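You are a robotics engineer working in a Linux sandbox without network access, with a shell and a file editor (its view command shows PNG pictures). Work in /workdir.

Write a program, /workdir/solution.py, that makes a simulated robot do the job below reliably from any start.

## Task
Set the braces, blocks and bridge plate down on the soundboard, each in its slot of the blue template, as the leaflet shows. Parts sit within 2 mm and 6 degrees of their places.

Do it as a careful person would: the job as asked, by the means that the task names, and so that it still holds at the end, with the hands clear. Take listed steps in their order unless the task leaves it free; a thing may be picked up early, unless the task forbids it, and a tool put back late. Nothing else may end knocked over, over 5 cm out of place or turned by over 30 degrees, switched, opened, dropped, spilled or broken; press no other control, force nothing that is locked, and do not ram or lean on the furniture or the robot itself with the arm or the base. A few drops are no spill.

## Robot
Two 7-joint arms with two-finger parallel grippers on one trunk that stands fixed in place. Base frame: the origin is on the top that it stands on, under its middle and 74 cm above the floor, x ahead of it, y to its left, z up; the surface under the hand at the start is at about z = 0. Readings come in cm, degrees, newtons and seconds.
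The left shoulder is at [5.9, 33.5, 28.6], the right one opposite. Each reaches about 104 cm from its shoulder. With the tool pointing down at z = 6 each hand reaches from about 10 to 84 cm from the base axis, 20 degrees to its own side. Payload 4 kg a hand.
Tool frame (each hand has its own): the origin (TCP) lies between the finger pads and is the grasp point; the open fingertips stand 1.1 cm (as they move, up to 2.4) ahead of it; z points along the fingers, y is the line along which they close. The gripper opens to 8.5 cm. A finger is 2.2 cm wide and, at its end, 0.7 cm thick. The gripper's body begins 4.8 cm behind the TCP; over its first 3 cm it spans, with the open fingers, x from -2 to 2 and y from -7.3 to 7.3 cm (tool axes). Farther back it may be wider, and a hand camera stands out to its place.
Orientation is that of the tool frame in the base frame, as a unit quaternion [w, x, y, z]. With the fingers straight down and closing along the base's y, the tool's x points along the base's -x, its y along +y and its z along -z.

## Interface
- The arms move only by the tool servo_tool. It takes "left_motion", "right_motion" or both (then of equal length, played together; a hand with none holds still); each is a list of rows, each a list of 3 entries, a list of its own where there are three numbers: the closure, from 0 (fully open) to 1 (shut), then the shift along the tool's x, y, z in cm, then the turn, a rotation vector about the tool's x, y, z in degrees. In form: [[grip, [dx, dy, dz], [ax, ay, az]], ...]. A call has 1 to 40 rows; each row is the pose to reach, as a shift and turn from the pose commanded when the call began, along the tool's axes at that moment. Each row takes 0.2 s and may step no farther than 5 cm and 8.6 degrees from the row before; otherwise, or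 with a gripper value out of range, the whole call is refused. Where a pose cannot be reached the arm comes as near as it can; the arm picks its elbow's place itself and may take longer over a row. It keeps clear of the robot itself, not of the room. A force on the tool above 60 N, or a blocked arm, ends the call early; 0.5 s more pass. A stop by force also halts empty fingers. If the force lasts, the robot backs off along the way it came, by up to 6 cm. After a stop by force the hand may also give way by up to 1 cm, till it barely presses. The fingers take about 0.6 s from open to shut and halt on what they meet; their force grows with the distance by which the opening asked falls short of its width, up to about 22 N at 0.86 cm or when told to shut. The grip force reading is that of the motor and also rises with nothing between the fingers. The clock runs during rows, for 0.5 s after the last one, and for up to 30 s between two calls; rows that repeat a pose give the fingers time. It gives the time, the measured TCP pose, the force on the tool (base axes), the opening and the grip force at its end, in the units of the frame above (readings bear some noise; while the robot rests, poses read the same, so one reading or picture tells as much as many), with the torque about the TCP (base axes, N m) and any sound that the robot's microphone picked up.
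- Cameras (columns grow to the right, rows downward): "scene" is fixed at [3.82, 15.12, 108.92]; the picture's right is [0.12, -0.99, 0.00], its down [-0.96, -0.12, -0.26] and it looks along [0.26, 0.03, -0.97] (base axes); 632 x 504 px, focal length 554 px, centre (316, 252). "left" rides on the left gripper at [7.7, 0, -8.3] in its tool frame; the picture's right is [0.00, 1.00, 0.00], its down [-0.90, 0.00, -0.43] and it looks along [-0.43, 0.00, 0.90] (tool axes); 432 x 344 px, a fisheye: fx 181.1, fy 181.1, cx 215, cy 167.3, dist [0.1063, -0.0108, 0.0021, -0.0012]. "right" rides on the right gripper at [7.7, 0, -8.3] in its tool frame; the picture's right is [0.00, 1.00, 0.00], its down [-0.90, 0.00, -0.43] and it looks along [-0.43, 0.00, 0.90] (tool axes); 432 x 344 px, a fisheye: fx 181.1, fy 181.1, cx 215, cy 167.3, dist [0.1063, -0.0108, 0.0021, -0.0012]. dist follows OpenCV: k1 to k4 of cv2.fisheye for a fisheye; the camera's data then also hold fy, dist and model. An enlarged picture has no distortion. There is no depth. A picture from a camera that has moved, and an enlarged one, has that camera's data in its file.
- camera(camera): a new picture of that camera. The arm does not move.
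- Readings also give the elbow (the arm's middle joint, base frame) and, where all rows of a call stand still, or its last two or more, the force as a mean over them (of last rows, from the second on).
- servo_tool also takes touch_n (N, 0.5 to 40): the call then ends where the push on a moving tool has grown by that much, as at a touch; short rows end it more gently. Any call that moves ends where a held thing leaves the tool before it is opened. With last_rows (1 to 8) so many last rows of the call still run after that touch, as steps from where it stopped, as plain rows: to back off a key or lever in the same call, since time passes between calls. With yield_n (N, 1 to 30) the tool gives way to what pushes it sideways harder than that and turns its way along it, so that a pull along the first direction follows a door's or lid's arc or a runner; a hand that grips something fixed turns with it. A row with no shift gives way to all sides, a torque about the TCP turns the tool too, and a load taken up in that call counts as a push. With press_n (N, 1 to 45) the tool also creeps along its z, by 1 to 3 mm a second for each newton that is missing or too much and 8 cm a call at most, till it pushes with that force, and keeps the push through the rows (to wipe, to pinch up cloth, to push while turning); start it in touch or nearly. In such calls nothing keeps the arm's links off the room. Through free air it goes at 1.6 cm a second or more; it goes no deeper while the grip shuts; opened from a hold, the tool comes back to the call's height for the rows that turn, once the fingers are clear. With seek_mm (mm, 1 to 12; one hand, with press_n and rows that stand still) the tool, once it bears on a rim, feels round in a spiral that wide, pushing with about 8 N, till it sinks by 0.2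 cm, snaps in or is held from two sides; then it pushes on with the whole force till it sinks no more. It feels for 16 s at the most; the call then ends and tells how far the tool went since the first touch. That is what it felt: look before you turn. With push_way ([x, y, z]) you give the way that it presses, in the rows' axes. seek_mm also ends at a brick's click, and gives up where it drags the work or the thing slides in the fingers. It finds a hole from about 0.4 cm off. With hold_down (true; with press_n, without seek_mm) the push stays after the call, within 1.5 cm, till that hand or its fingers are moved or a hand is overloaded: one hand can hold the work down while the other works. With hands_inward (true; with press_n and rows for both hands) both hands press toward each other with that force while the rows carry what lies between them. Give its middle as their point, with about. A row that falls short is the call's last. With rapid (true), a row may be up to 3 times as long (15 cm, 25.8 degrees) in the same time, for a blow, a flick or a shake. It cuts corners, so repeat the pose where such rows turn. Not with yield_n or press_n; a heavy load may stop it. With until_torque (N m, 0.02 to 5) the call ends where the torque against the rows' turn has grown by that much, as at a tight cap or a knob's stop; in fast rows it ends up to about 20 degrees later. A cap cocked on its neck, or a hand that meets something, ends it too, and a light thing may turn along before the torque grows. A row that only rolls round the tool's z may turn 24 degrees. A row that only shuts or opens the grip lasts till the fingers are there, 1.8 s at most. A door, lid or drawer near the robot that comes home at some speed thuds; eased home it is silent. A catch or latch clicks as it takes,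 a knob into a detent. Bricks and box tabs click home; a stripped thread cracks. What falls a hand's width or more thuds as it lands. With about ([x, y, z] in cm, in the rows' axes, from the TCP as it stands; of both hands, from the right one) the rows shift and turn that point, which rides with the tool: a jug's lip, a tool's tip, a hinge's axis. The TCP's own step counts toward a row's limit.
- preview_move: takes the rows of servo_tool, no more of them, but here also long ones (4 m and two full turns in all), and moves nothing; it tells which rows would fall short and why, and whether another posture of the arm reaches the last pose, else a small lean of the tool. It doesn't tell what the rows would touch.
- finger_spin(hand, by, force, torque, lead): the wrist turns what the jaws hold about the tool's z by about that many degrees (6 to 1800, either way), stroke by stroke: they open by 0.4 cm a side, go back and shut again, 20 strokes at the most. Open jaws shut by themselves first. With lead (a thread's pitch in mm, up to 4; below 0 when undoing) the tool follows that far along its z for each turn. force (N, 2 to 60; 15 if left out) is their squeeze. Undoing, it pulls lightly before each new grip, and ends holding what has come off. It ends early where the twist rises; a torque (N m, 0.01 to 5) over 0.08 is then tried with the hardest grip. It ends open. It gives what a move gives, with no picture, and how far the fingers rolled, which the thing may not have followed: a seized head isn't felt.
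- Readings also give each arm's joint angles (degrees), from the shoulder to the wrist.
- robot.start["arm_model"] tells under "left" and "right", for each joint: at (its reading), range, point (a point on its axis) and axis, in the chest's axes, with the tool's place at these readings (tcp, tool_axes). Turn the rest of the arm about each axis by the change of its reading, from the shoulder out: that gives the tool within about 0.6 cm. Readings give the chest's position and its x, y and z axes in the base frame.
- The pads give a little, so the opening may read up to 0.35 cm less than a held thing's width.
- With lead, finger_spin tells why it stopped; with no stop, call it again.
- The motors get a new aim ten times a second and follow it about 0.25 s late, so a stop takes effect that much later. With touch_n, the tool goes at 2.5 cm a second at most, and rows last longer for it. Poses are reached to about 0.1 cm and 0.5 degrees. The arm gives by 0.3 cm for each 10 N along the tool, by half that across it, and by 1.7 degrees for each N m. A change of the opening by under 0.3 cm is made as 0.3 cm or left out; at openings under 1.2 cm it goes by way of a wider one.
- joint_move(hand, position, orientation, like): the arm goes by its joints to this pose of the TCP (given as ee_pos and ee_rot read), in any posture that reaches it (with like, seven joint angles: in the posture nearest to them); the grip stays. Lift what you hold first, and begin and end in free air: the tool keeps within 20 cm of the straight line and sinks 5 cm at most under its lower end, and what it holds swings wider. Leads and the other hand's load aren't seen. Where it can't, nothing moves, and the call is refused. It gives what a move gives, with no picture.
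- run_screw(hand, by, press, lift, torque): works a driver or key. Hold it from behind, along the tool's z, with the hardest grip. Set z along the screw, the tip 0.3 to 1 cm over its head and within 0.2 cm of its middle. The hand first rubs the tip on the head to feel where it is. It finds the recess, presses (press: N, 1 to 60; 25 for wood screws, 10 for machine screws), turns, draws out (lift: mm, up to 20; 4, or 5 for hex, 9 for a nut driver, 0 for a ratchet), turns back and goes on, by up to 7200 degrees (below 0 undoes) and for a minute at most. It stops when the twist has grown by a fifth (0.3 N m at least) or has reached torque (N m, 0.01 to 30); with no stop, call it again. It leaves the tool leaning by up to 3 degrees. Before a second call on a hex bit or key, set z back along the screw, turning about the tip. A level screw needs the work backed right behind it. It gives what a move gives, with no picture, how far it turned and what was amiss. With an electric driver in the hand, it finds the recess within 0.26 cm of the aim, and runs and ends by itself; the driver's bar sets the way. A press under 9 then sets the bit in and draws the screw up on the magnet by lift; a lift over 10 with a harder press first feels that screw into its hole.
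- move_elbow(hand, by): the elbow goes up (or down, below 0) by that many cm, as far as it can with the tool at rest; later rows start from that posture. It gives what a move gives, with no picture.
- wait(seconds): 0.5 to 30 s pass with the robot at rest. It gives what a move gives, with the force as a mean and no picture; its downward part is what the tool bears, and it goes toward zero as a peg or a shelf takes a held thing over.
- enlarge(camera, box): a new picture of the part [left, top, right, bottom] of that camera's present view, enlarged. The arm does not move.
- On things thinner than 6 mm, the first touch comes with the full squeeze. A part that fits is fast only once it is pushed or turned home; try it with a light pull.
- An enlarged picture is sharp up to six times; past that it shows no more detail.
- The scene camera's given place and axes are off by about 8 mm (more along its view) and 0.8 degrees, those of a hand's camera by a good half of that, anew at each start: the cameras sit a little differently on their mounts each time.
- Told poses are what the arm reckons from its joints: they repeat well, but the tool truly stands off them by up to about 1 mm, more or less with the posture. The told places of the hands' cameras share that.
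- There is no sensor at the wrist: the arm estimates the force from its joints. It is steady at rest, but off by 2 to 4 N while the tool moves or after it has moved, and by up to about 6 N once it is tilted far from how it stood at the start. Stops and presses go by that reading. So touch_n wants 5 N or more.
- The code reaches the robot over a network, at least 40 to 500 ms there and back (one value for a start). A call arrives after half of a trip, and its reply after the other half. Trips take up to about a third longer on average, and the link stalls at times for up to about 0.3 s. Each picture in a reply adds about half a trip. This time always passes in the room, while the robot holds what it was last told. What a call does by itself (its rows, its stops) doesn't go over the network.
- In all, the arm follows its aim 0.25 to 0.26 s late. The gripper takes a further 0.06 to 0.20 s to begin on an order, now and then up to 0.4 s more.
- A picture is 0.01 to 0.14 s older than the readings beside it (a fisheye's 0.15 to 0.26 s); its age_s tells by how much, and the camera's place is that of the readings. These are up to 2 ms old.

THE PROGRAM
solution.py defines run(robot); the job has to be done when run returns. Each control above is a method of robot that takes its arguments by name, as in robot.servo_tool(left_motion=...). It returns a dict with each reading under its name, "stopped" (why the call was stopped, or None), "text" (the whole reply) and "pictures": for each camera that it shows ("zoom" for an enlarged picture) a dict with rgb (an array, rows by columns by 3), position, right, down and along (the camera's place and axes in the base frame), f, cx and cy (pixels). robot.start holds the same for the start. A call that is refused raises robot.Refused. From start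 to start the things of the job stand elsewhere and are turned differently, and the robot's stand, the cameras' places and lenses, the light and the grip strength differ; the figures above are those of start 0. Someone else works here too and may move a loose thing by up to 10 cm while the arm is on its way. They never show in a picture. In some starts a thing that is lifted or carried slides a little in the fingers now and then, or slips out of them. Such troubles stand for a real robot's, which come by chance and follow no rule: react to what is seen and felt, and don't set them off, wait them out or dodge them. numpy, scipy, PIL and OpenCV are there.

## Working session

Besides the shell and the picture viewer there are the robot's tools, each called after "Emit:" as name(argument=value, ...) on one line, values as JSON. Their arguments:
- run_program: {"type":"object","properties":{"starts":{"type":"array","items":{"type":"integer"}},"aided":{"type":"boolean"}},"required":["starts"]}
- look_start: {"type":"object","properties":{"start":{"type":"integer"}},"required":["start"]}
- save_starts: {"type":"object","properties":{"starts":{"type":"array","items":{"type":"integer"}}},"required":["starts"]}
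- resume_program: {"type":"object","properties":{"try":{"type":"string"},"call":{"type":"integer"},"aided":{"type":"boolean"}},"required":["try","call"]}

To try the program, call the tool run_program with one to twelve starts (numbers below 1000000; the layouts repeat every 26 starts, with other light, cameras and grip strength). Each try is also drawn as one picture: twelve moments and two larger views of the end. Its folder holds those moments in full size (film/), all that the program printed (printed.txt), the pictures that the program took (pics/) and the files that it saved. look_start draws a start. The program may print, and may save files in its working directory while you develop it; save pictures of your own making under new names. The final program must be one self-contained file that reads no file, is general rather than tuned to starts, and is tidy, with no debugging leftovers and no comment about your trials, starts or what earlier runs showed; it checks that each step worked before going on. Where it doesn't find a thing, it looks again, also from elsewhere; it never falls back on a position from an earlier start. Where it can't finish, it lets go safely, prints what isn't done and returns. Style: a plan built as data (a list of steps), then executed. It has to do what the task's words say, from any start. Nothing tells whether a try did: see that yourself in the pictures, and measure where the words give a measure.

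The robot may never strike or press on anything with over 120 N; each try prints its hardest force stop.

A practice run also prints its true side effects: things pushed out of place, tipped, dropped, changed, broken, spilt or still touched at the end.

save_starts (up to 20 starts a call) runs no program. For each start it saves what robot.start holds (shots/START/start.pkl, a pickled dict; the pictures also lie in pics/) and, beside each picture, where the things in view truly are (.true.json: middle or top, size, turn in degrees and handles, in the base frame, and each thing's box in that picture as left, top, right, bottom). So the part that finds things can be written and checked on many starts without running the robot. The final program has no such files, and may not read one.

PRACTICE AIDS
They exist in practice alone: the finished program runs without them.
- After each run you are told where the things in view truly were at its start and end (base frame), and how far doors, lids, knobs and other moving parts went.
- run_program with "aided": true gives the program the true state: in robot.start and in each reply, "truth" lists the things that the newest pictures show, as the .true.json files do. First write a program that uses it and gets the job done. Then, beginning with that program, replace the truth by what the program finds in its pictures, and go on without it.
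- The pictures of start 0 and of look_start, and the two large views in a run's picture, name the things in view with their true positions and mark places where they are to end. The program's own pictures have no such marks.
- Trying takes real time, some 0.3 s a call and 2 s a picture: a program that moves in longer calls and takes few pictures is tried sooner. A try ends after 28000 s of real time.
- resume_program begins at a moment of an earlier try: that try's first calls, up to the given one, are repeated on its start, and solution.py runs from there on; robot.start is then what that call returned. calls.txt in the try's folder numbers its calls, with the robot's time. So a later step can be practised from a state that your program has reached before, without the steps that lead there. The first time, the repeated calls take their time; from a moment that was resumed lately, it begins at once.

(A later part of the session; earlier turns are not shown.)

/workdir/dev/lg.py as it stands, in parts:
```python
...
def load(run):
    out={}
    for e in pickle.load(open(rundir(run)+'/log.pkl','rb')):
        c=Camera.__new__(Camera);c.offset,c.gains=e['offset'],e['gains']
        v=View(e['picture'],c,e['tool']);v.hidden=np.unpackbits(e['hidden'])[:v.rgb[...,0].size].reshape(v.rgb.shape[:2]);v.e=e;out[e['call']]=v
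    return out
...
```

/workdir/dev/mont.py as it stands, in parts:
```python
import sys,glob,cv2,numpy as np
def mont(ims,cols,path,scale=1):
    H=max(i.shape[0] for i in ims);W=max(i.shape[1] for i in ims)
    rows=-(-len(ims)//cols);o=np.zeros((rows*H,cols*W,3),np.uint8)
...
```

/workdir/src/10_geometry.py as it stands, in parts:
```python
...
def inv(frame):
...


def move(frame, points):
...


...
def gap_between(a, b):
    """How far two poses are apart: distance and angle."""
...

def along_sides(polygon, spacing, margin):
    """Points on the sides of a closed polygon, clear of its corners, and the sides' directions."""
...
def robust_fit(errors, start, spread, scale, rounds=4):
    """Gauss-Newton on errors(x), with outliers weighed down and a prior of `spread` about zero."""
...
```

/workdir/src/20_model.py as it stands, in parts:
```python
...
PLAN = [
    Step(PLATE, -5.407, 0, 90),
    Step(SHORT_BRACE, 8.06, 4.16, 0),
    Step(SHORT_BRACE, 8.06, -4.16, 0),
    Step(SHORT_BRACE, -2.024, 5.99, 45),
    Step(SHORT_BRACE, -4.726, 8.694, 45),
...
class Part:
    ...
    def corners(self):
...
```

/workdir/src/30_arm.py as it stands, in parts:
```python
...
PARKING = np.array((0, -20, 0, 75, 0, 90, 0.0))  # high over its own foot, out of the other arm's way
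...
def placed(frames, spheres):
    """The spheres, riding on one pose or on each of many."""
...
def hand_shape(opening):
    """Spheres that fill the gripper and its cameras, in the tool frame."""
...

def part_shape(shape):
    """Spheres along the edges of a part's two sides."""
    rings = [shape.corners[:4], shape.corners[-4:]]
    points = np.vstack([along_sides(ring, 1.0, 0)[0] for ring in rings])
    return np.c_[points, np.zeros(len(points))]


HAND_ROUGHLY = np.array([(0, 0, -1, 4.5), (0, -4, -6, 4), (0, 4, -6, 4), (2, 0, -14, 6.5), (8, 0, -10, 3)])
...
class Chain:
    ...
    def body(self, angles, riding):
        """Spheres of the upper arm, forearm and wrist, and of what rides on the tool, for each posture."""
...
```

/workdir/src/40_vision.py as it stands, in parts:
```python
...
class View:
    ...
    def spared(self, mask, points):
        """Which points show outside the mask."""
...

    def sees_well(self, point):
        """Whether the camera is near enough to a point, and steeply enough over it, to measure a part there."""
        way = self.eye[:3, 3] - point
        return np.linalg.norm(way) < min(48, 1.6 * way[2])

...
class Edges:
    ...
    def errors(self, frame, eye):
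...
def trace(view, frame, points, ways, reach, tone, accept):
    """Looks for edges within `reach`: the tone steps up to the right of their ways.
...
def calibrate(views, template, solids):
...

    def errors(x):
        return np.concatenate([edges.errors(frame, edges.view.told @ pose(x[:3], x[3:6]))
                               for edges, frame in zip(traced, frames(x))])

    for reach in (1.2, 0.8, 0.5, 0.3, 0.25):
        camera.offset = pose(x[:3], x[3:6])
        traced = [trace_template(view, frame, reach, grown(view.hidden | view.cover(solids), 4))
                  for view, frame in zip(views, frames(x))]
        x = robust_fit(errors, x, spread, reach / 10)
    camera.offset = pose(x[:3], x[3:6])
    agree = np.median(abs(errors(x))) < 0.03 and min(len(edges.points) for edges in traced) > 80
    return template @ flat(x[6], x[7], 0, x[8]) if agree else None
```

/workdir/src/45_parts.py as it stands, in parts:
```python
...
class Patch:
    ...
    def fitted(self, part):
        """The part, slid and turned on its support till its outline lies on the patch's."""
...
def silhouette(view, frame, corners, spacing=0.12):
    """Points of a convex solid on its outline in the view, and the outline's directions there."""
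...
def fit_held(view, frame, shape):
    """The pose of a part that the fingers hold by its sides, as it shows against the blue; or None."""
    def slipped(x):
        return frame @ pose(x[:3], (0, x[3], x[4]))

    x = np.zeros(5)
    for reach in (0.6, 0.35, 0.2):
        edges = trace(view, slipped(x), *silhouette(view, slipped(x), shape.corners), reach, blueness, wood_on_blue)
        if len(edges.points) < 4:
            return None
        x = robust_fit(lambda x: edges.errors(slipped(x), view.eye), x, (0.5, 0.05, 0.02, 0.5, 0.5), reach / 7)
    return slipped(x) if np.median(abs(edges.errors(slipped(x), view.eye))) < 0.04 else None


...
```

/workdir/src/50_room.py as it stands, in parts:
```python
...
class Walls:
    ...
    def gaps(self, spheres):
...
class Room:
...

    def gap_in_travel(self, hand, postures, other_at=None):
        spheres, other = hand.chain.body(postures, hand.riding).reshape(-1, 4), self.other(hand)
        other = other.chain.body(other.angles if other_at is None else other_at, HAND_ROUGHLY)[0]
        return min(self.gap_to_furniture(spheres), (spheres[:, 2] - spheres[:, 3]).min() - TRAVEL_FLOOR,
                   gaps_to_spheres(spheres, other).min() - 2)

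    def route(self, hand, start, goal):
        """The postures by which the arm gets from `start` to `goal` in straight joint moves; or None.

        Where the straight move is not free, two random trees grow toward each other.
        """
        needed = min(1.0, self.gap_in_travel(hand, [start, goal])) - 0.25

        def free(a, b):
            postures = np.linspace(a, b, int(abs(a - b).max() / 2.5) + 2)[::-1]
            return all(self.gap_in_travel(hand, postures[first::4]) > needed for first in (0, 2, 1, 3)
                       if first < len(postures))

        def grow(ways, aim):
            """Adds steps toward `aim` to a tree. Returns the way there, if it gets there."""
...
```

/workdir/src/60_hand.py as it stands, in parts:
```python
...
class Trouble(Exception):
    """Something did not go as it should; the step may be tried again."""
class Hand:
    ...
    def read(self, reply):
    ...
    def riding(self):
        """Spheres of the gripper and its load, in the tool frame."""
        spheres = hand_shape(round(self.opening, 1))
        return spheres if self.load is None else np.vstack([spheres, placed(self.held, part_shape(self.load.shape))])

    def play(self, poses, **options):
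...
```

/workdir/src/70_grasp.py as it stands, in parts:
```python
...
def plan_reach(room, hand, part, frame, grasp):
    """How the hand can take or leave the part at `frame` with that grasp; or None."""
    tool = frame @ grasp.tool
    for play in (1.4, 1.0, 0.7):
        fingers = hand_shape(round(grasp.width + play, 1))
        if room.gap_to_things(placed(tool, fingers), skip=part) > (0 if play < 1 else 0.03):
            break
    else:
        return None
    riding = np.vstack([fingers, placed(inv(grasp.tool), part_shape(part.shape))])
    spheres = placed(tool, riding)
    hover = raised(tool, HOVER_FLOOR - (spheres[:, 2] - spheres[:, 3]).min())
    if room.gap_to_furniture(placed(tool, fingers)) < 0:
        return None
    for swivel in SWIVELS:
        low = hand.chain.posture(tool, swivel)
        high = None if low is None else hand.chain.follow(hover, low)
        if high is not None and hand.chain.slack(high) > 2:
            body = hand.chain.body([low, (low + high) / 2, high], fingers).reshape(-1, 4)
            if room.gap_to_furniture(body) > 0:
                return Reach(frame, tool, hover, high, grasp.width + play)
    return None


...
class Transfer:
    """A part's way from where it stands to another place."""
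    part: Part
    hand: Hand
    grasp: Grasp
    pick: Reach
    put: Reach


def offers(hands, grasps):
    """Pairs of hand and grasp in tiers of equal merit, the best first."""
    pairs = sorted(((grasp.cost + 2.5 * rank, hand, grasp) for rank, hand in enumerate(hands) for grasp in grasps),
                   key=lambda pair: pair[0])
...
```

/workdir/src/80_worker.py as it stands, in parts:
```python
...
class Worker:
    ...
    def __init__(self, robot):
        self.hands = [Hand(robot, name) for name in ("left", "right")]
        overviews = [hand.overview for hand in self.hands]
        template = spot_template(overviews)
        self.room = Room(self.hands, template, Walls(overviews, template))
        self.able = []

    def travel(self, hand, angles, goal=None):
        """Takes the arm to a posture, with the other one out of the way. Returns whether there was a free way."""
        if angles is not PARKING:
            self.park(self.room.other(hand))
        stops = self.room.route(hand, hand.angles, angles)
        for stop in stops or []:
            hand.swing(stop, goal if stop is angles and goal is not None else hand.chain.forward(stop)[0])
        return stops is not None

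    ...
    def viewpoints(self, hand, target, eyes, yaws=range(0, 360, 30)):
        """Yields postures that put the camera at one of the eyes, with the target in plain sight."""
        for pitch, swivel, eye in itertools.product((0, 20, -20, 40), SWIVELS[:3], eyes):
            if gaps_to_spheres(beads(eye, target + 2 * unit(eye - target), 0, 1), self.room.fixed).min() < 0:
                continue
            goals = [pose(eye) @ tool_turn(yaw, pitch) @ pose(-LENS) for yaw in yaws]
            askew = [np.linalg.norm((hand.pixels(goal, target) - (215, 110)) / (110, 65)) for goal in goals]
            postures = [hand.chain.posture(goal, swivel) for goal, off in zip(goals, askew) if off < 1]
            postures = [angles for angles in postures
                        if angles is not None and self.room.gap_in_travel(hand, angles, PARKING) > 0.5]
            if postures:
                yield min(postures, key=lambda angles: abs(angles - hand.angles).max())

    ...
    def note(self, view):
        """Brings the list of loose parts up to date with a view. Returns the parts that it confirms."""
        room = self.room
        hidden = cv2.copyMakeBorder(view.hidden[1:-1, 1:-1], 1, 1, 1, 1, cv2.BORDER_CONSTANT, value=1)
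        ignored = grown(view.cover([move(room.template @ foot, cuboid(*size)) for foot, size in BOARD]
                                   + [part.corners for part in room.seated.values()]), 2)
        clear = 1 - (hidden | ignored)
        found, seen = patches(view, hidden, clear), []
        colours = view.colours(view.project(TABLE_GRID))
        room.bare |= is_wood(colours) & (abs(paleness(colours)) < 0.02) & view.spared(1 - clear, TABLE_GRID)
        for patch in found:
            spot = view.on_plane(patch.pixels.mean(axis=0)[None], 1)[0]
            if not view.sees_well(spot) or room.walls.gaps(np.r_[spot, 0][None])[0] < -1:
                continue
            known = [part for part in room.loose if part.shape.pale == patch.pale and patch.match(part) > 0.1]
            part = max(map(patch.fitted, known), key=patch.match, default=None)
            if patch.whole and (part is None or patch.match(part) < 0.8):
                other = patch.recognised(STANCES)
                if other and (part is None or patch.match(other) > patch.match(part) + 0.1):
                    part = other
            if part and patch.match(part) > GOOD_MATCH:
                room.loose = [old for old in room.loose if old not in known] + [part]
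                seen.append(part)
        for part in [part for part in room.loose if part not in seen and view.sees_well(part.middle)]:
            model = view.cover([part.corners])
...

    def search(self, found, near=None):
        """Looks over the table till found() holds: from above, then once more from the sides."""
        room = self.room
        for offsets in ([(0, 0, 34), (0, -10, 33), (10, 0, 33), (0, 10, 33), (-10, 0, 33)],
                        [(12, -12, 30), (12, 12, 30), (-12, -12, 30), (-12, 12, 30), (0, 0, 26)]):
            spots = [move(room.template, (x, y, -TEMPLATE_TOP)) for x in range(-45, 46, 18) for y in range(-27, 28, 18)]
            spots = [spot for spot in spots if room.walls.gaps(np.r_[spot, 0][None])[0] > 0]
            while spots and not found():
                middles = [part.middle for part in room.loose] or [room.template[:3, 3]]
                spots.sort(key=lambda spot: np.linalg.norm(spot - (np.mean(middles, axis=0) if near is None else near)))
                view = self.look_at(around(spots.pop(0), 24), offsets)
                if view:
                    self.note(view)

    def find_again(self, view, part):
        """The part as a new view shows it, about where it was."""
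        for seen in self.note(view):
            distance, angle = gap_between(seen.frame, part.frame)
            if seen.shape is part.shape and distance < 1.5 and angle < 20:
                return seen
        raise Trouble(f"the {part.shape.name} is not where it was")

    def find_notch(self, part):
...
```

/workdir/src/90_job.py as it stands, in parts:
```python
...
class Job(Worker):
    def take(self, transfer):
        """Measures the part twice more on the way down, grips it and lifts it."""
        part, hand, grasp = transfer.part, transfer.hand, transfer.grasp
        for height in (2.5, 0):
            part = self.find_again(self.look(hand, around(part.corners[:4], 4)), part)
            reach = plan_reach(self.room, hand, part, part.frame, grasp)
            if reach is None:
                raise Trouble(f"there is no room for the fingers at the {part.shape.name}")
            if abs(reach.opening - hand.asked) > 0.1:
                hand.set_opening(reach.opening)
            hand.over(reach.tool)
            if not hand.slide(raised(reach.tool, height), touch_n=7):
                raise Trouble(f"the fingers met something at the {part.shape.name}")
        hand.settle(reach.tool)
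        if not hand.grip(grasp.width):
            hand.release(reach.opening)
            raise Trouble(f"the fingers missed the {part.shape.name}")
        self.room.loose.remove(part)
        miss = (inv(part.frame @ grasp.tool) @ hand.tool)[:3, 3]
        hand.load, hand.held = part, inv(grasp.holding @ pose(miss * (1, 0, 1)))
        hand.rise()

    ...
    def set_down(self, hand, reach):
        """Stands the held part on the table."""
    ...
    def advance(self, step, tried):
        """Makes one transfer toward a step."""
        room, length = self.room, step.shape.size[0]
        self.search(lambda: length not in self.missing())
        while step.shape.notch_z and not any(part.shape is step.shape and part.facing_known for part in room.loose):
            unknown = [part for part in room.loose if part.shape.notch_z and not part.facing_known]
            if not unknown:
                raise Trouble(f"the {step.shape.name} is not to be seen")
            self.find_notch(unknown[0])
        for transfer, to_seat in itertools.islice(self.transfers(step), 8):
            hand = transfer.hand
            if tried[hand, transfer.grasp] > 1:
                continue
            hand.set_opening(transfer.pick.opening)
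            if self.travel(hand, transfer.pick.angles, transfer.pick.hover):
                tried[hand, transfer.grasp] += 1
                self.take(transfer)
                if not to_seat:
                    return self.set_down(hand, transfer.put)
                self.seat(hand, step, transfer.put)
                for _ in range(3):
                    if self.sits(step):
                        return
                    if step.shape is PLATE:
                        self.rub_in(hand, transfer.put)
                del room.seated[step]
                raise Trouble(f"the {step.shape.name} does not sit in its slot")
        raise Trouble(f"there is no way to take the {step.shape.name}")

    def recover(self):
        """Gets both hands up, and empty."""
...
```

```bash
cd /workdir; cat dev/wrap.py dev/lg.py dev/offline.py dev/t_plan.py; ls shots | head -60; ls start0/pics
```

```text
# ======== development wrapper
import pickle, time, traceback, os
np.set_printoptions(precision=2, suppress=True, linewidth=220)
LOG = []; T0 = time.time(); NCALL = [0]
def _wrap(cls, name, after=None, before=None):
    old = getattr(cls, name) if not isinstance(cls, dict) else cls[name]
    def new(*a, **k):
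        if before: before(*a, **k)
        r = old(*a, **k)
        if after: after(r, *a, **k)
        return r
    if isinstance(cls, dict): cls[name] = new
    else: setattr(cls, name, new)
def _p(*a): print('[%d %.0fs]' % (NCALL[0], time.time() - T0), *a, flush=True)
def _d(f): return '%s %.1f' % (f[:3, 3], heading(f[:2, 0]))
def _e(a, b):
    e = inv(a) @ b
    return '%s mm %s deg' % (np.round(e[:3, 3] * 10, 1), np.round(turn_of(e), 2))
class _Robot:
    def __init__(self, r): self.r, self.start, self.Refused, self.last = r, r.start, r.Refused, r.start
    def __getattr__(self, n):
        def f(**k):
            NCALL[0] += 1
            self.last = out = getattr(self.r, n)(**k)
            if out.get('stopped') or 'seek_mm' in k: _p('   ', n, {a: b for a, b in k.items() if 'motion' not in a and a not in ('like', 'orientation', 'push_way')}, 'STOP', str(out.get('stopped'))[:200], out['text'].split('clock')[0][:300] if 'seek_mm' in k else '')
            return out
        return f
def _look(v, self, hand, points):
    v.call = NCALL[0]
    LOG.append(dict(call=NCALL[0], hand=hand.name, picture=v.picture, tool=hand.tool, opening=hand.opening, hidden=np.packbits(v.hidden), offset=hand.camera.offset, gains=hand.camera.gains,
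                    template=self.room.template, load=hand.load and hand.load.shape.name, held=hand.held, truth=hand.robot.last.get('truth'),
                    loose=[(p.shape.name, p.frame) for p in self.room.loose], seated=[PLAN.index(s) for s in self.room.seated]))
_wrap(Worker, 'look', _look)
_wrap(Worker, 'calibrate', lambda r, s, h: _p('calibrated', h.name, h in s.able, h.camera.offset[:3, 3], turn_of(h.camera.offset), _d(s.room.template), len(s.room.loose)))
_wrap(Worker, 'find_notch', lambda r, s, p: _p('notch', [(q.shape.name, _d(q.frame)) for q in s.room.loose if q.facing_known]))
_wrap(Worker, 'find_again', lambda r, s, v, p: _p('   again', _e(p.frame, r.frame)))
_wrap(Job, 'take', lambda r, s, t: _p('   took w=%.2f' % t.hand.opening), lambda s, t: _p('take', t.part.shape.name, _d(t.part.frame), t.hand.name, 'cost %.1f' % t.grasp.cost, 'lean', np.round(np.degrees(np.arcsin(t.grasp.tool[:2, 2]))), 'x %.1f' % t.grasp.tool[0, 3], 'open', t.pick.opening, 'to', _d(t.put.frame)))
_wrap(globals(), 'shows_seated', lambda r, *a: _p('   seated?', r))
def _snap(job, step):
    room = job.room
    SNAPS[NCALL[0]] = dict(step=PLAN.index(step), template=room.template, rest=room.rest, bare=room.bare.copy(), able=[h.name for h in job.able],
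        loose=[(p.shape.name, p.frame, p.facing_known) for p in room.loose], seated=[PLAN.index(s) for s in room.seated],
        hands={h.name: (h.camera.offset, h.asked, h.aim) for h in job.hands})
    _p('STEP', PLAN.index(step), step.shape.name, len(room.loose))
SNAPS = {}
_wrap(Job, 'do', None, _snap)
_wrap(globals(), 'fit_held', lambda r, v, f, *a: _p('   held', None if r is None else _e(f, r)))
_wrap(globals(), 'fit_template', lambda r, v, f, *a: _p('   template', None if r is None else _e(f, r)))
_wrap(Hand, 'settle', lambda r, h, g: _p('   settled', _e(g, h.tool)))
_wrap(Job, 'insert', lambda r, s, h, g: _p('   insert', r, _e(g, h.tool), 'dz %.1f' % (10 * (h.tool[2, 3] - g[2, 3])), h.force))
_run = run
RESUME = None
def _resumed(robot):
    d, call = RESUME
    first, snaps = pickle.load(open(d + '/snaps.pkl', 'rb')); sn = snaps[call]; now = robot.start
    robot.start = first; job = Job(robot); room = job.room; NCALL[0] = call; SH = {s.shape.name: s.shape for s in PLAN}
    for h in job.hands:
        h.read(now); h.camera.offset, h.asked, h.aim = sn['hands'][h.name]
    room.template, room.rest, room.bare = sn['template'], sn['rest'], sn['bare']
    room.walls = Walls([h.overview for h in job.hands], room.template)
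    job.able = [h for h in job.hands if h.name in sn['able']]
    room.loose = [Part(SH[n], f, k) for n, f, k in sn['loose']]
    room.seated = {PLAN[k]: Part(PLAN[k].shape, room.template @ PLAN[k].seat) for k in sn['seated']}
    return job, sn['step']
def _rest(job, k):
    for step in PLAN[k:]: job.do(step)
    job.recover()
def run(robot):
    robot = _Robot(robot)
    try:
        _rest(*_resumed(robot)) if RESUME else _run(robot)
    finally:
        pickle.dump(LOG, open('log.pkl', 'wb')); pickle.dump((robot.start, SNAPS), open('snaps.pkl', 'wb')); _p('end')
import pickle,sys,glob
sys.path.insert(0,'/workdir');sys.path.insert(0,'/workdir/dev')
exec(''.join(open(f).read() for f in sorted(glob.glob('/workdir/src/[0-9]*.py'))))
from mont import mont
np.set_printoptions(precision=2,suppress=True,linewidth=220)
SH={s.shape.name:s.shape for s in PLAN}
def rundir(run):
    return sorted(glob.glob(f'/workdir/runs/{run}*'))[0]
def load(run):
    out={}
    for e in pickle.load(open(rundir(run)+'/log.pkl','rb')):
        c=Camera.__new__(Camera);c.offset,c.gains=e['offset'],e['gains']
        v=View(e['picture'],c,e['tool']);v.hidden=np.unpackbits(e['hidden'])[:v.rgb[...,0].size].reshape(v.rgb.shape[:2]);v.e=e;out[e['call']]=v
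    return out
def img(v,mask=True):
    im=v.rgb.clip(0,255).astype(np.uint8)[...,::-1].copy()
    if mask: im[(grown(v.hidden,1)-v.hidden)>0]=(255,0,255)
    cv2.putText(im,str(v.e['call']),(4,16),0,.5,(0,255,255));return im
def draw(im,v,corners,col=(0,255,0)):
    cv2.polylines(im,[(v.outline(corners).clip(-9999,9999)*8).astype(np.int32)],True,col,1,cv2.LINE_AA,3)
def dots(im,px,col=(0,0,255)):
    for p in px: cv2.circle(im,tuple((p*8).astype(int).tolist()),8,col,-1,cv2.LINE_AA,3)
if __name__=='__main__' and sys.argv[0].endswith('lg.py'):
    V=load(sys.argv[1]);ims=[]
    for a in sys.argv[4:]:
        lo,hi=(a.split('-')+[a])[:2]
        for k,v in V.items():
            if int(lo)<=k<=int(hi):
                im=img(v);ims.append(im)
                if v.e['load']: draw(im,v,move(v.tool@v.e['held'],SH[v.e['load']].corners))
                for n,f in v.e['loose']:
                    if local(v.eye,f[:3,3])[2]>5: draw(im,v,move(f,SH[n].corners),(255,255,0))
    mont(ims,int(sys.argv[2]),'/tmp/a.png',float(sys.argv[3]))
import pickle,sys,time,glob
sys.path.insert(0,'/workdir');sys.path.insert(0,'/workdir/dev')
exec(''.join(open(f).read() for f in sorted(glob.glob('/workdir/src/[0-9]*.py'))))
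np.set_printoptions(precision=1,suppress=True,linewidth=220)
TR=pickle.load(open('/workdir/dev/truth.pkl','rb'))
SH={s.shape.name:s.shape for s in PLAN}
class R: pass
def part_of(t):
    sh=SH[t['name']];return Part(sh,flat(*t['centre'][:2],t['foot_top_z'][0],t['yaw']+(90 if sh in(TAIL_BLOCK,NECK_BLOCK,PLATE) and t['size'][0]<t['size'][1] else 0)),True)
def make(s):
    r=R();r.start=pickle.load(open(f'/workdir/shots/{s}/start.pkl','rb'))
    j=Job(r)
    for h in j.hands: h.angles=PARKING.copy();j.able.append(h)
    T=j.room.template
    c={2:(20.78,23.9),4:(35.7,29)}.get(s,(35.74,-1.23) if T[1,3]>-6 else (35.74,-11.23))
    j.room.template=flat(*c,1.85,-90)
    j.room.loose=[part_of(t) for t in TR[s] if t['name'] in SH]
    j.room.rest=[shifted(p.frame,(0,0,-.8)) for p in j.room.loose if p.shape is PLATE][0]
    u=local(j.room.template,TABLE_GRID)
    j.room.bare=(u[...,0]<5)&(u[...,1]>-45)&(j.room.walls.gaps(np.c_[TABLE_GRID.reshape(-1,3),np.zeros(TABLE_GRID.size//3)]).reshape(u.shape[:2])>0)
    return j
def describe(g):
    z=g.tool[:3,2];return f'cost{g.cost:.1f} lean({np.degrees(np.arcsin(z[0])):.0f},{np.degrees(np.arcsin(z[1])):.0f}) x{g.tool[0,3]+2.4*z[0]:.1f} w{g.width:.1f}'
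def snap(run,call):
    d=sorted(glob.glob(f'/workdir/runs/{run}*'))[0]
    first,snaps=pickle.load(open(d+'/snaps.pkl','rb'));sn=snaps[max(c for c in snaps if c<=call)]
    r=R();r.start=first;job=Job(r);room=job.room
    for h in job.hands:
        h.camera.offset,h.asked,h.aim=sn['hands'][h.name][:3];h.angles=PARKING.copy()
    room.template,room.rest,room.bare=sn['template'],sn['rest'],sn['bare']
    room.walls=Walls([h.overview for h in job.hands],room.template)
    job.able=[h for h in job.hands if h.name in sn['able']]
    room.loose=[Part(SH[n],f,k) for n,f,k in sn['loose']]
    room.seated={PLAN[k]:Part(PLAN[k].shape,room.template@PLAN[k].seat) for k in sn['seated']}
    return job,PLAN[sn['step']]
exec(open('/workdir/dev/offline.py').read())
for s in map(int,sys.argv[1:]):
    j=make(s);room=j.room;t0=time.time();out=[]
    for step in PLAN:
        seat=room.template@step.seat;t=time.time()
        parts=sorted([p for p in room.loose if p.shape is step.shape],key=lambda p:np.linalg.norm(p.middle-seat[:3,3]))
        if not parts: room.seated[step]=Part(step.shape,seat);continue
        plan=next(((p,pl) for p in parts for pl in plan_setting(room,j.hands_for(p.middle),p,seat)),None)
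        if plan is None:
            plan=next(((p,pl) for p in parts for pl in plan_staging(room,j.hands_for(p.middle),p,seat)),None)
            if plan is None: out.append(f'NONE {step.shape.name} {parts[0].middle}');plan=(parts[0],None)
            else: out.append(f'stage {step.shape.name} {plan[0].middle} {plan[1][0].name} {describe(plan[1][1])} to {plan[1][3].frame[:2,3]} {time.time()-t:.0f}s')
        elif plan[1][1].cost>3: out.append(f'{step.shape.name} {describe(plan[1][1])}')
        room.loose.remove(plan[0]);room.seated[step]=Part(step.shape,seat)
    print(s,'%.0fs'%(time.time()-t0),' | '.join(out),flush=True)
0
1
10
11
12
13
14
15
16
17
18
19
2
20
21
22
23
24
25
3
4
5
6
7
8
9
000_left.json
000_left.png
000_right.json
000_right.png
000_scene.json
000_scene.png
```

View /workdir/start0/pics/000_scene.png

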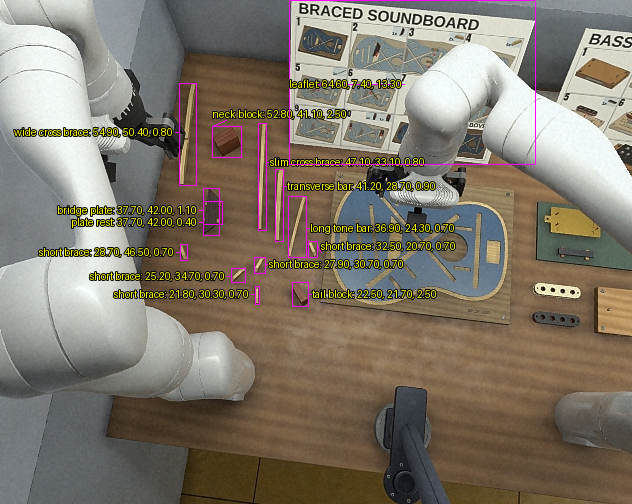

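```bash
cd /workdir; ls runs/014_start0 runs/014_start0/film; grep -v "again \|settled\|took" runs/014*/printed.txt | cut -c1-200; cat shots/0/pics/*scene.true.json | head -c 2500
```

```text
runs/014_start0:
calls.txt
film
film.png
log.pkl
pics
printed.txt
snaps.pkl
solution.py

runs/014_start0/film:
00_0s.png
01_34s.png
02_76s.png
03_98s.png
04_123s.png
05_177s.png
06_222s.png
07_312s.png
08_385s.png
09_482s.png
10_671s.png
11_718s.png
[13 13s] calibrated right True [ 0.38 -0.36  0.27] [-0.58 -0.3  -0.53] [35.76 -1.22  1.85] -90.1 4
[26 25s] calibrated left True [-0.16  0.06  0.17] [0.24 0.12 0.5 ] [35.73 -1.24  1.85] -90.0 7
[38 31s] STEP 0 bridge plate 14
[40 33s] take bridge plate [37.79 42.07  0.8 ] 3.6 left cost 0.0 lean [-0.  0.] x 0.0 open 3.8 to [35.73  4.17  1.83] -0.0
[62 44s]    template [-0.1 -0.   0.4] mm [ 0.    0.   -0.03] deg
[62 44s]    held [ 0.6 -0.2 -0.1] mm [ 0.   -0.33 -0.06] deg
[68 46s]     servo_tool {'touch_n': 5} STOP stopped in row 5 (left hand): the force on the tool changed by as much as was asked; the commanded pose now lies on the row's line, as far along as the tool
[68 46s]    insert True [-0.3 -0.   0.7] mm [0.   0.44 0.22] deg dz -0.7 [-0.2 -0.7  4.1]
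[73 48s]    template [-0.1 -0.3  0.8] mm [ 0.  0. -0.] deg
[73 48s]    seated? True
[76 50s]    template [-0.2  0.  -0.4] mm [ 0.    0.   -0.02] deg
[76 50s]    seated? True
[76 50s] STEP 1 short brace 13
[78 52s] take short brace [51.7   9.22  0.  ] 93.4 left cost 0.0 lean [-0.  0.] x 0.0 open 2.0 to [39.88 -9.3   1.45] 90.0
[99 64s]    template [-0.4  0.2  0.8] mm [0.   0.   0.03] deg
[99 64s]    held [ 0.4 -0.1 -0.1] mm [ 0.   -0.47 -0.05] deg
[105 67s]     servo_tool {'touch_n': 5} STOP stopped in row 5 (left hand): the force on the tool changed by as much as was asked; the commanded pose now lies on the row's line, as far along as the too
[105 67s]    insert True [0.2 0.  0.7] mm [-0.   -0.18 -0.13] deg dz -0.7 [-1.3 -0.9  2.5]
[110 69s]    template [-0.1  0.1 -0. ] mm [0. 0. 0.] deg
[110 69s]    seated? True
[110 69s] STEP 2 short brace 12
[113 71s] take short brace [32.2  20.36  0.  ] -147.9 left cost 0.0 lean [0. 0.] x -0.0 open 2.0 to [31.56 -9.3   1.45] 90.0
[134 83s]    template [-0.2  0.1  0.5] mm [0.   0.   0.09] deg
[134 83s]    held [-0.6  0.  -0.1] mm [-0.    0.54 -0.09] deg
[140 86s]    insert True [ 0.8 -0.5  1.1] mm [ 0.   -0.43  0.3 ] deg dz -1.1 [-0.7  0.4  7. ]
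[145 88s]    template [-0.5 -0.1  0.2] mm [0. 0. 0.] deg
[145 88s]    seated? True
[145 88s] STEP 3 short brace 11
[148 92s] take short brace [27.94 30.61  0.  ] 157.1 left cost 1.2 lean [12. -0.] x -0.1 open 2.0 to [41.72  0.78  1.45] 135.0
[170 105s]    template [-0.2 -0.2  0.4] mm [ 0.    0.   -0.02] deg
[170 105s]    held [-0.4 -0.1 -0.1] mm [-0.   -0.28 -0.11] deg
[176 108s]    insert True [-0.1  0.6  1.1] mm [-0.05  0.37 -0.39] deg dz -1.1 [-1.2 -0.6  6.7]
[181 110s]    template [-0.4 -0.1  0.3] mm [ 0.    0.   -0.04] deg
[181 110s]    seated? True
[181 110s] STEP 4 short brace 10
[184 111s] take short brace [21.8  30.33  0.  ] -172.9 left cost 2.2 lean [22. -0.] x -0.3 open 2.0 to [44.42  3.48  1.45] 135.0
[206 124s]    template [-0.4  0.3  0.2] mm [ 0.    0.   -0.02] deg
[206 124s]    held [-0.1 -0.2 -0.1] mm [ 0.   -0.07 -0.06] deg
[212 127s]    insert True [-0.6  0.1  0.3] mm [-0.01  0.3  -0.08] deg dz -0.5 [-0.6  0.3  5.3]
[217 129s]    template [-0.3 -0.   0.5] mm [ 0.    0.   -0.05] deg
[217 129s]    seated? True
[217 129s] STEP 5 short brace 9
[220 131s] take short brace [25.28 34.68  0.  ] 140.8 left cost 2.2 lean [22. -0.] x -0.3 open 2.0 to [29.74  0.79  1.45] 45.0
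[241 143s]    template [-0.2 -0.1  0.4] mm [0. 0. 0.] deg
[241 143s]    held [ 0.7 -0.1 -0.1] mm [ 0.   -0.1  -0.05] deg
[247 146s]     servo_tool {'touch_n': 5} STOP stopped in row 5 (left hand): the force on the tool changed by as much as was asked; the commanded pose now lies on the row's line, as far along as the to
[247 146s]    insert True [-0.5  0.3 -0. ] mm [-0.05 -0.09 -0.03] deg dz -0.2 [-0.2  0.4  2.3]
[252 148s]    template [ 0.1 -0.1 -0.3] mm [0. 0. 0.] deg
[252 148s]    seated? True
[252 148s] STEP 6 short brace 8
[255 150s] take short brace [28.62 46.48  0.  ] -153.4 left cost 0.0 lean [-0.  0.] x 0.0 open 2.0 to [27.04  3.49  1.45] 45.0
[277 164s]    template [0.1 0.2 0.4] mm [ 0.    0.   -0.03] deg
[277 164s]    held [ 0.1 -0.2  0. ] mm [-0.   -0.   -0.08] deg
[283 167s]    insert True [-0.4  0.6  1.6] mm [ 0.51 -0.03 -0.02] deg dz -1.6 [-0.6  0.6  5.3]
[288 169s]    template [ 0.2  0.2 -0.2] mm [ 0.  0. -0.] deg
[288 169s]    seated? True
[288 169s] STEP 7 wide cross brace 7
[291 171s] notch [('slim cross brace', '[47.02 33.06  0.  ] 5.9')]
[294 172s] notch [('wide cross brace', '[54.93 50.36  0.  ] -176.3'), ('slim cross brace', '[47.06 33.14  0.  ] 5.5')]
[298 178s] take wide cross brace [54.93 50.36  0.  ] -176.3 left cost 10.3 lean [-20. -22.] x -1.3 open 1.6 to [17. 12.  0.] -90.0
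[320 193s]     servo_tool {'touch_n': 5} STOP stopped in row 9 (left hand): the force on the tool changed by as much as was asked; the commanded pose now lies on the row's line, as far along as the to
[326 197s] take wide cross brace [17. 12.  0.] -90.0 left cost 0.8 lean [-0.  0.] x 1.5 open 2.3 to [34.13  0.36  1.45] -45.0
[347 210s]    template [-0.1 -0.   0.2] mm [ 0.    0.   -0.02] deg
[347 210s]    held [-0.6  0.3  0.2] mm [ 0.   -1.08 -0.19] deg
[353 212s]     servo_tool {'touch_n': 5} STOP stopped in row 5 (left hand): the force on the tool changed by as much as was asked; the commanded pose now lies on the row's line, as far along as the to
[354 218s]     servo_tool {'press_n': 6, 'seek_mm': 3} STOP stopped in row 1 (left hand): it sank and bears again, or is held from two sides; the commanded pose is now the measured one 
[354 218s]    insert True [-1.5 -0.2  0.9] mm [-0.19  0.91  0.15] deg dz -0.8 [-1.2 -1.6  1.2]
[359 220s]    template [0.  0.1 0.2] mm [ 0.    0.   -0.01] deg
[359 220s]    seated? True
[359 220s] STEP 8 slim cross brace 6
[361 221s] take slim cross brace [47.06 33.14  0.  ] 5.5 left cost 0.0 lean [-0.  0.] x 0.0 open 2.0999999999999996 to [37.33  0.36  1.45] -135.0
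[384 236s]    template [-0.1 -0.   0.1] mm [ 0.    0.   -0.03] deg
[384 236s]    held [-0.4  0.2  0.1] mm [ 0.   -0.94 -0.16] deg
[390 238s]     servo_tool {'touch_n': 5} STOP stopped in row 5 (left hand): the force on the tool changed by as much as was asked; the commanded pose now lies on the row's line, as far along as the to
[391 242s]     servo_tool {'press_n': 6, 'seek_mm': 3} STOP stopped in row 1 (left hand): it sank and bears again, or is held from two sides; the commanded pose is now the measured one 
[392 248s]     servo_tool {'press_n': 6, 'seek_mm': 3} STOP stopped in row 1 (left hand): it sank and bears again, or is held from two sides; the commanded pose is now the measured one 
[393 254s]     servo_tool {'press_n': 6, 'seek_mm': 3} STOP stopped in row 1 (left hand): it sank and bears again, or is held from two sides; the commanded pose is now the measured one 
[393 254s]    insert True [0.  0.8 1.6] mm [ 0.66 -2.14  0.16] deg dz -1.6 [-2.  -2.   1.3]
[398 256s]    template [-0.2  0.2 -0.4] mm [ 0.  0. -0.] deg
[398 256s]    seated? True
[398 256s] STEP 9 long tone bar 5
[401 257s] take long tone bar [36.56 23.48  0.  ] -179.9 left cost 0.0 lean [0. 0.] x -0.0 open 2.0 to [36.23  8.47  1.45] -168.7
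Trying again: the long tone bar is not where it was.
[408 261s] take long tone bar [36.94 24.31  0.  ] 174.0 left cost 0.0 lean [0. 0.] x -0.0 open 2.0 to [36.23  8.47  1.45] -168.7
[429 271s]    template [-0.1  0.   0.3] mm [0.   0.   0.01] deg
[429 271s]    held [0.1 0.1 0.1] mm [ 0.    0.42 -0.02] deg
[435 274s]     servo_tool {'touch_n': 5} STOP stopped in row 5 (left hand): the force on the tool changed by as much as was asked; the commanded pose now lies on the row's line, as far along as the to
[435 274s]    insert True [0.3 0.2 1.8] mm [ 0.07 -0.26  0.05] deg dz -1.8 [-1.   0.5  2.4]
[440 276s]    template [0.1 0.1 0.7] mm [0.   0.   0.03] deg
[440 276s]    seated? True
[440 276s] STEP 10 short tone bar 4
[446 282s] take short tone bar [ 7.08 46.71  0.  ] 47.0 left cost 12.5 lean [ 47. -22.] x -1.4 open 2.0 to [20. 39.  0.] 135.0
Trying again: the short tone bar is not where it was.
[450 286s] take short tone bar [ 7.08 46.71  0.  ] 47.0 left cost 12.5 lean [ 47. -22.] x -1.4 open 2.0 to [20. 39.  0.] 135.0
Trying again: there is no free way for the short tone bar.
Trying again: there is no free way for the short tone bar.
Trying again: there is no free way for the short tone bar.
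Trying again: there is no free way for the short tone bar.
Trying again: there is no free way for the short tone bar.
[466 303s] STEP 11 transverse bar 3
Trying again: there is no free way for the short tone bar.
Trying again: there is no free way for the short tone bar.
Trying again: there is no free way for the short tone bar.
Trying again: there is no free way for the short tone bar.
Trying again: there is no free way for the short tone bar.
Trying again: there is no free way for the short tone bar.
[466 313s] STEP 12 tail block 3
Trying again: there is no free way for the short tone bar.
Trying again: there is no free way for the short tone bar.
Trying again: there is no free way for the short tone bar.
Trying again: there is no free way for the short tone bar.
Trying again: there is no free way for the short tone bar.
Trying again: there is no free way for the short tone bar.
[466 323s] STEP 13 neck block 3
Trying again: there is no free way for the short tone bar.
Trying again: there is no free way for the short tone bar.
Trying again: there is no free way for the short tone bar.
Trying again: there is no free way for the short tone bar.
Trying again: there is no free way for the short tone bar.
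Trying again: there is no free way for the short tone bar.
[466 335s] end
Traceback (most recent call last):
  File "solution.py", line 1597, in run
    _rest(*_resumed(robot)) if RESUME else _run(robot)
                                           ~~~~^^^^^^^
  File "solution.py", line 1524, in run
    job.recover()
    ~~~~~~~~~~~^^
  File "solution.py", line 1499, in recover
    self.set_down(hand, next(reach for reach in reaches if reach))
    ~~~~~~~~~~~~~^^^^^^^^^^^^^^^^^^^^^^^^^^^^^^^^^^^^^^^^^^^^^^^^^
  File "solution.py", line 1360, in set_down
    self.carry(hand, reach)
    ~~~~~~~~~~^^^^^^^^^^^^^
  File "solution.py", line 1356, in carry
    raise Trouble(f"there is no free way for the {hand.load.shape.name}")
<run_path>.Trouble: there is no free way for the short tone bar
{"time_s": 0.0, "things": [{"name": "wide cross brace", "centre": [54.9, 50.4, 0.8], "size": [23.8, 0.9, 1.5], "yaw": -176.0, "tilt": 0, "foot_top_z": [0.0, 1.5], "box": [179, 83, 196, 185]}, {"name": "slim cross brace", "centre": [47.1, 33.1, 0.8], "size": [23.8, 0.7, 1.5], "yaw": 6.0, "tilt": 0, "foot_top_z": [0.0, 1.5], "box": [258, 123, 266, 230]}, {"name": "transverse bar", "centre": [41.2, 28.7, 0.9], "size": [15.6, 0.9, 1.7], "yaw": 5.0, "tilt": 0, "foot_top_z": [0.0, 1.7], "box": [275, 169, 283, 241]}, {"name": "long tone bar", "centre": [36.9, 24.3, 0.7], "size": [13.3, 0.6, 1.4], "yaw": -6.0, "tilt": 0, "foot_top_z": [0.0, 1.4], "box": [288, 196, 306, 257]}, {"name": "short tone bar", "centre": [7.1, 46.7, 0.7], "size": [10.0, 0.6, 1.4], "yaw": -133.0, "tilt": 0, "foot_top_z": [0.0, 1.4]}, {"name": "short brace", "centre": [51.7, 9.5, 0.7], "size": [3.4, 0.6, 1.3], "yaw": 95.0, "tilt": 0, "foot_top_z": [0.0, 1.3]}, {"name": "short brace", "centre": [21.8, 30.3, 0.7], "size": [3.4, 0.6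, 1.3], "yaw": -173.0, "tilt": 0, "foot_top_z": [0.0, 1.3], "box": [255, 286, 259, 304]}, {"name": "short brace", "centre": [25.2, 34.7, 0.7], "size": [3.4, 0.6, 1.3], "yaw": -39.0, "tilt": 0, "foot_top_z": [0.0, 1.3], "box": [231, 268, 245, 282]}, {"name": "short brace", "centre": [28.7, 46.5, 0.7], "size": [3.4, 0.6, 1.3], "yaw": 26.0, "tilt": 0, "foot_top_z": [0.0, 1.3], "box": [180, 244, 187, 260]}, {"name": "short brace", "centre": [32.5, 20.7, 0.7], "size": [3.4, 0.6, 1.3], "yaw": 29.0, "tilt": 0, "foot_top_z": [0.0, 1.3], "box": [308, 241, 317, 257]}, {"name": "short brace", "centre": [27.9, 30.7, 0.7], "size": [3.4, 0.6, 1.3], "yaw": -22.0, "tilt": 0, "foot_top_z": [0.0, 1.3], "box": [254, 257, 265, 273]}, {"name": "neck block", "centre": [52.8, 41.1, 2.5], "size": [2.6, 4.6, 5.0], "yaw": 39.0, "tilt": 0, "foot_top_z": [0.0, 5.0], "box": [212, 126, 241, 157]}, {"name": "tail block", "centre": [22.5, 21.7, 2.5], "size": [1.4, 3.8, 5.0], "yaw": -53.0, "tilt": 0, "foot_top_z": [0.0, 5.0], "box": [292, 282, 308, 306]}, {"name": "bridge plate", "centre": [37.7, 42.0, 1.1], "size": [2.4, 10.4, 0.5], "yaw": -87.0, "tilt": 0, "foot_top_z": [0.8, 1.3], "box": [203, 188, 219, 235]}, {"name": "leaflet", "centre": [64.6, 7.4, 13.3], "size": [42.0, 19.3, 26.5], "yaw": -90.0, "tilt": 0, "foot_top_z": [0.0, 26.5], "box": [289, 0, 535, 164]}, {"name": "plate rest", "centre": [37.7, 42.0, 0.4], "size": [3.2, 4.4, 0.8], "yaw": -87.0, "tilt": 0, "foot_top_z": [0.0, 0.8], "box":
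```

```bash
cd /workdir; cp -r src /tmp/src_bak1; python3 - <<'EOF'
import re
def sub(f,a,b,n=1):
    s=open(f).read(); assert s.count(a)>=1,(f,a); open(f,'w').write(s.replace(a,b) if n==0 else s.replace(a,b,n))
# --- fit_held: tight pitch prior unless a real tilt shows
sub('src/45_parts.py','''    x = np.zeros(5)
    for reach in (0.6, 0.35, 0.2):
        edges = trace(view, slipped(x), *silhouette(view, slipped(x), shape.corners), reach, blueness, wood_on_blue)
        if len(edges.points) < 4:
            return None
        x = robust_fit(lambda x: edges.errors(slipped(x), view.eye), x, (0.5, 0.05, 0.02, 0.5, 0.5), reach / 7)
    return slipped(x) if np.median(abs(edges.errors(slipped(x), view.eye))) < 0.04 else None
''','''    def errors(x):
        return edges.errors(slipped(x), view.eye)

    x = np.zeros(5)
    for reach in (0.6, 0.35, 0.2):
        edges = trace(view, slipped(x), *silhouette(view, slipped(x), shape.corners), reach, blueness, wood_on_blue)
        if len(edges.points) < 4:
            return None
        x = robust_fit(errors, x, (0.5, 0.05, 0.02, 0.5, 0.5), reach / 7)
    if abs(x[3]) < 1.5:
        x = robust_fit(errors, x, (0.5, 0.05, 0.02, 0.02, 0.5), reach / 7)
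    return slipped(x) if np.median(abs(errors(x))) < 0.04 else None
''')
# --- route with a given load
sub('src/50_room.py','''    def gap_in_travel(self, hand, postures, other_at=None):
        spheres, other = hand.chain.body(postures, hand.riding).reshape(-1, 4), self.other(hand)
        other = other.chain.body(other.angles if other_at is None else other_at, HAND_ROUGHLY)[0]
''','''    def gap_in_travel(self, hand, postures, riding, other_at=PARKING):
        spheres = hand.chain.body(postures, riding).reshape(-1, 4)
        other = self.other(hand).chain.body(other_at, HAND_ROUGHLY)[0]
''')
sub('src/50_room.py','def route(self, hand, start, goal):','def route(self, hand, start, goal, *setting):')
sub('src/50_room.py','self.gap_in_travel(hand, [start, goal])','self.gap_in_travel(hand, [start, goal], *setting)')
sub('src/50_room.py','self.gap_in_travel(hand, postures[first::4])','self.gap_in_travel(hand, postures[first::4], *setting)')
sub('src/80_worker.py','self.room.route(hand, hand.angles, angles)','self.room.route(hand, hand.angles, angles, hand.riding, self.room.other(hand).angles)')
sub('src/80_worker.py','self.room.gap_in_travel(hand, angles, PARKING)','self.room.gap_in_travel(hand, angles, hand.riding)')
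sub('src/30_arm.py','''def part_shape(shape):
    """Spheres along the edges of a part's two sides."""
    rings = [shape.corners[:4], shape.corners[-4:]]
    points = np.vstack([along_sides(ring, 1.0, 0)[0] for ring in rings])
    return np.c_[points, np.zeros(len(points))]
''','''def loaded_hand(opening, shape, held):
    """The spheres of the gripper, and points along the edges of the part that it holds at the pose `held`."""
    points = np.vstack([along_sides(ring, 1.0, 0)[0] for ring in (shape.corners[:4], shape.corners[-4:])])
    return np.vstack([hand_shape(round(opening, 1)), np.c_[move(held, points), np.zeros(len(points))]])
''')
sub('src/60_hand.py','''        spheres = hand_shape(round(self.opening, 1))
        return spheres if self.load is None else np.vstack([spheres, placed(self.held, part_shape(self.load.shape))])
''','''        if self.load is None:
            return hand_shape(round(self.opening, 1))
        return loaded_hand(self.opening, self.load.shape, self.held)
''')
sub('src/70_grasp.py','''    riding = np.vstack([fingers, placed(inv(grasp.tool), part_shape(part.shape))])
    spheres = placed(tool, riding)
''','''    spheres = placed(tool, loaded_hand(grasp.width + play, part.shape, inv(grasp.tool)))
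''')
sub('src/70_grasp.py','''    pick: Reach
    put: Reach
''','''    pick: Reach
    put: Reach

    def is_free(self, room):
        riding = loaded_hand(self.grasp.width, self.part.shape, inv(self.grasp.holding))
        return room.route(self.hand, self.pick.angles, self.put.angles, riding) is not None
''')
# --- note / find_again
sub('src/40_vision.py','''    def sees_well(self, point):''','''    def share_spared(self, mask, part):
        """The share of a part's length that shows outside the mask."""
        length, _, height = part.shape.size
        return self.spared(mask, move(part.frame, np.linspace(-1, 1, 21)[:, None] * (length / 2, 0, 0)
                                      + (0, 0, height / 2))).mean()

    def sees_well(self, point):''')
sub('src/80_worker.py','''            part = max(map(patch.fitted, known), key=patch.match, default=None)
''','''            part = max((patch.fitted(part) for part in known if view.share_spared(1 - clear, part) > 0.4),
                       key=patch.match, default=None)
''')
sub('src/80_worker.py','''        """The part as a new view shows it, about where it was."""
        for seen in self.note(view):
            distance, angle = gap_between(seen.frame, part.frame)
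            if seen.shape is part.shape and distance < 1.5 and angle < 20:
                return seen
        raise Trouble(f"the {part.shape.name} is not where it was")
''','''        """The part as it is known after a new view, about where it was."""
        self.note(view)
        for seen in self.room.loose:
            distance, angle = gap_between(seen.frame, part.frame)
            if seen.shape is part.shape and distance < 1.5 and angle < 20:
                return seen
        raise self.lost(part, f"the {part.shape.name} is not where it was")

    def lost(self, part, why):
        """Forgets where a part is, so that it is looked for anew. Returns the trouble."""
        self.room.loose = [other for other in self.room.loose if other is not part]
        self.last_known = part.middle
        return Trouble(why)
''')
sub('src/80_worker.py','''        self.able = []
''','''        self.able, self.last_known = [], None
''')
sub('src/80_worker.py','def search(self, found, near=None):','def search(self, found):')
sub('src/80_worker.py','''        room = self.room
        for offsets in ([(0, 0, 34)''','''        room, near, self.last_known = self.room, self.last_known, None
        for offsets in ([(0, 0, 34)''')
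sub('src/80_worker.py','''            spots = [spot for spot in spots if room.walls.gaps(np.r_[spot, 0][None])[0] > 0]
''','''            spots = [spot for spot in spots if room.walls.gaps(np.r_[spot, 0][None])[0] > 0]
            spots += [] if near is None else [near * (1, 1, 0)]
''')
sub('src/90_job.py','''raise Trouble(f"the fingers met something at the {part.shape.name}")''','''raise self.lost(part, f"the fingers met something at the {part.shape.name}")''')
sub('src/90_job.py','''raise Trouble(f"the fingers missed the {part.shape.name}")''','''raise self.lost(part, f"the fingers missed the {part.shape.name}")''')
sub('src/90_job.py','''            if tried[hand, transfer.grasp] > 1:
''','''            if tried[hand, transfer.grasp] > 1 or not transfer.is_free(room):
''')
sub('src/90_job.py','''                self.set_down(hand, next(reach for reach in reaches if reach))
''','''                for reach in itertools.islice(filter(None, reaches), 5):
                    if self.room.route(hand, hand.angles, reach.angles, hand.riding):
                        self.set_down(hand, reach)
                        break
''')
sub('src/90_job.py','''    job.recover()
''','''    job.recover()
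    print("Not done:", [step.shape.name for step in PLAN if step not in job.room.seated])
''')
EOF
sh dev/devbuild.sh
```

```text
(no output)
```

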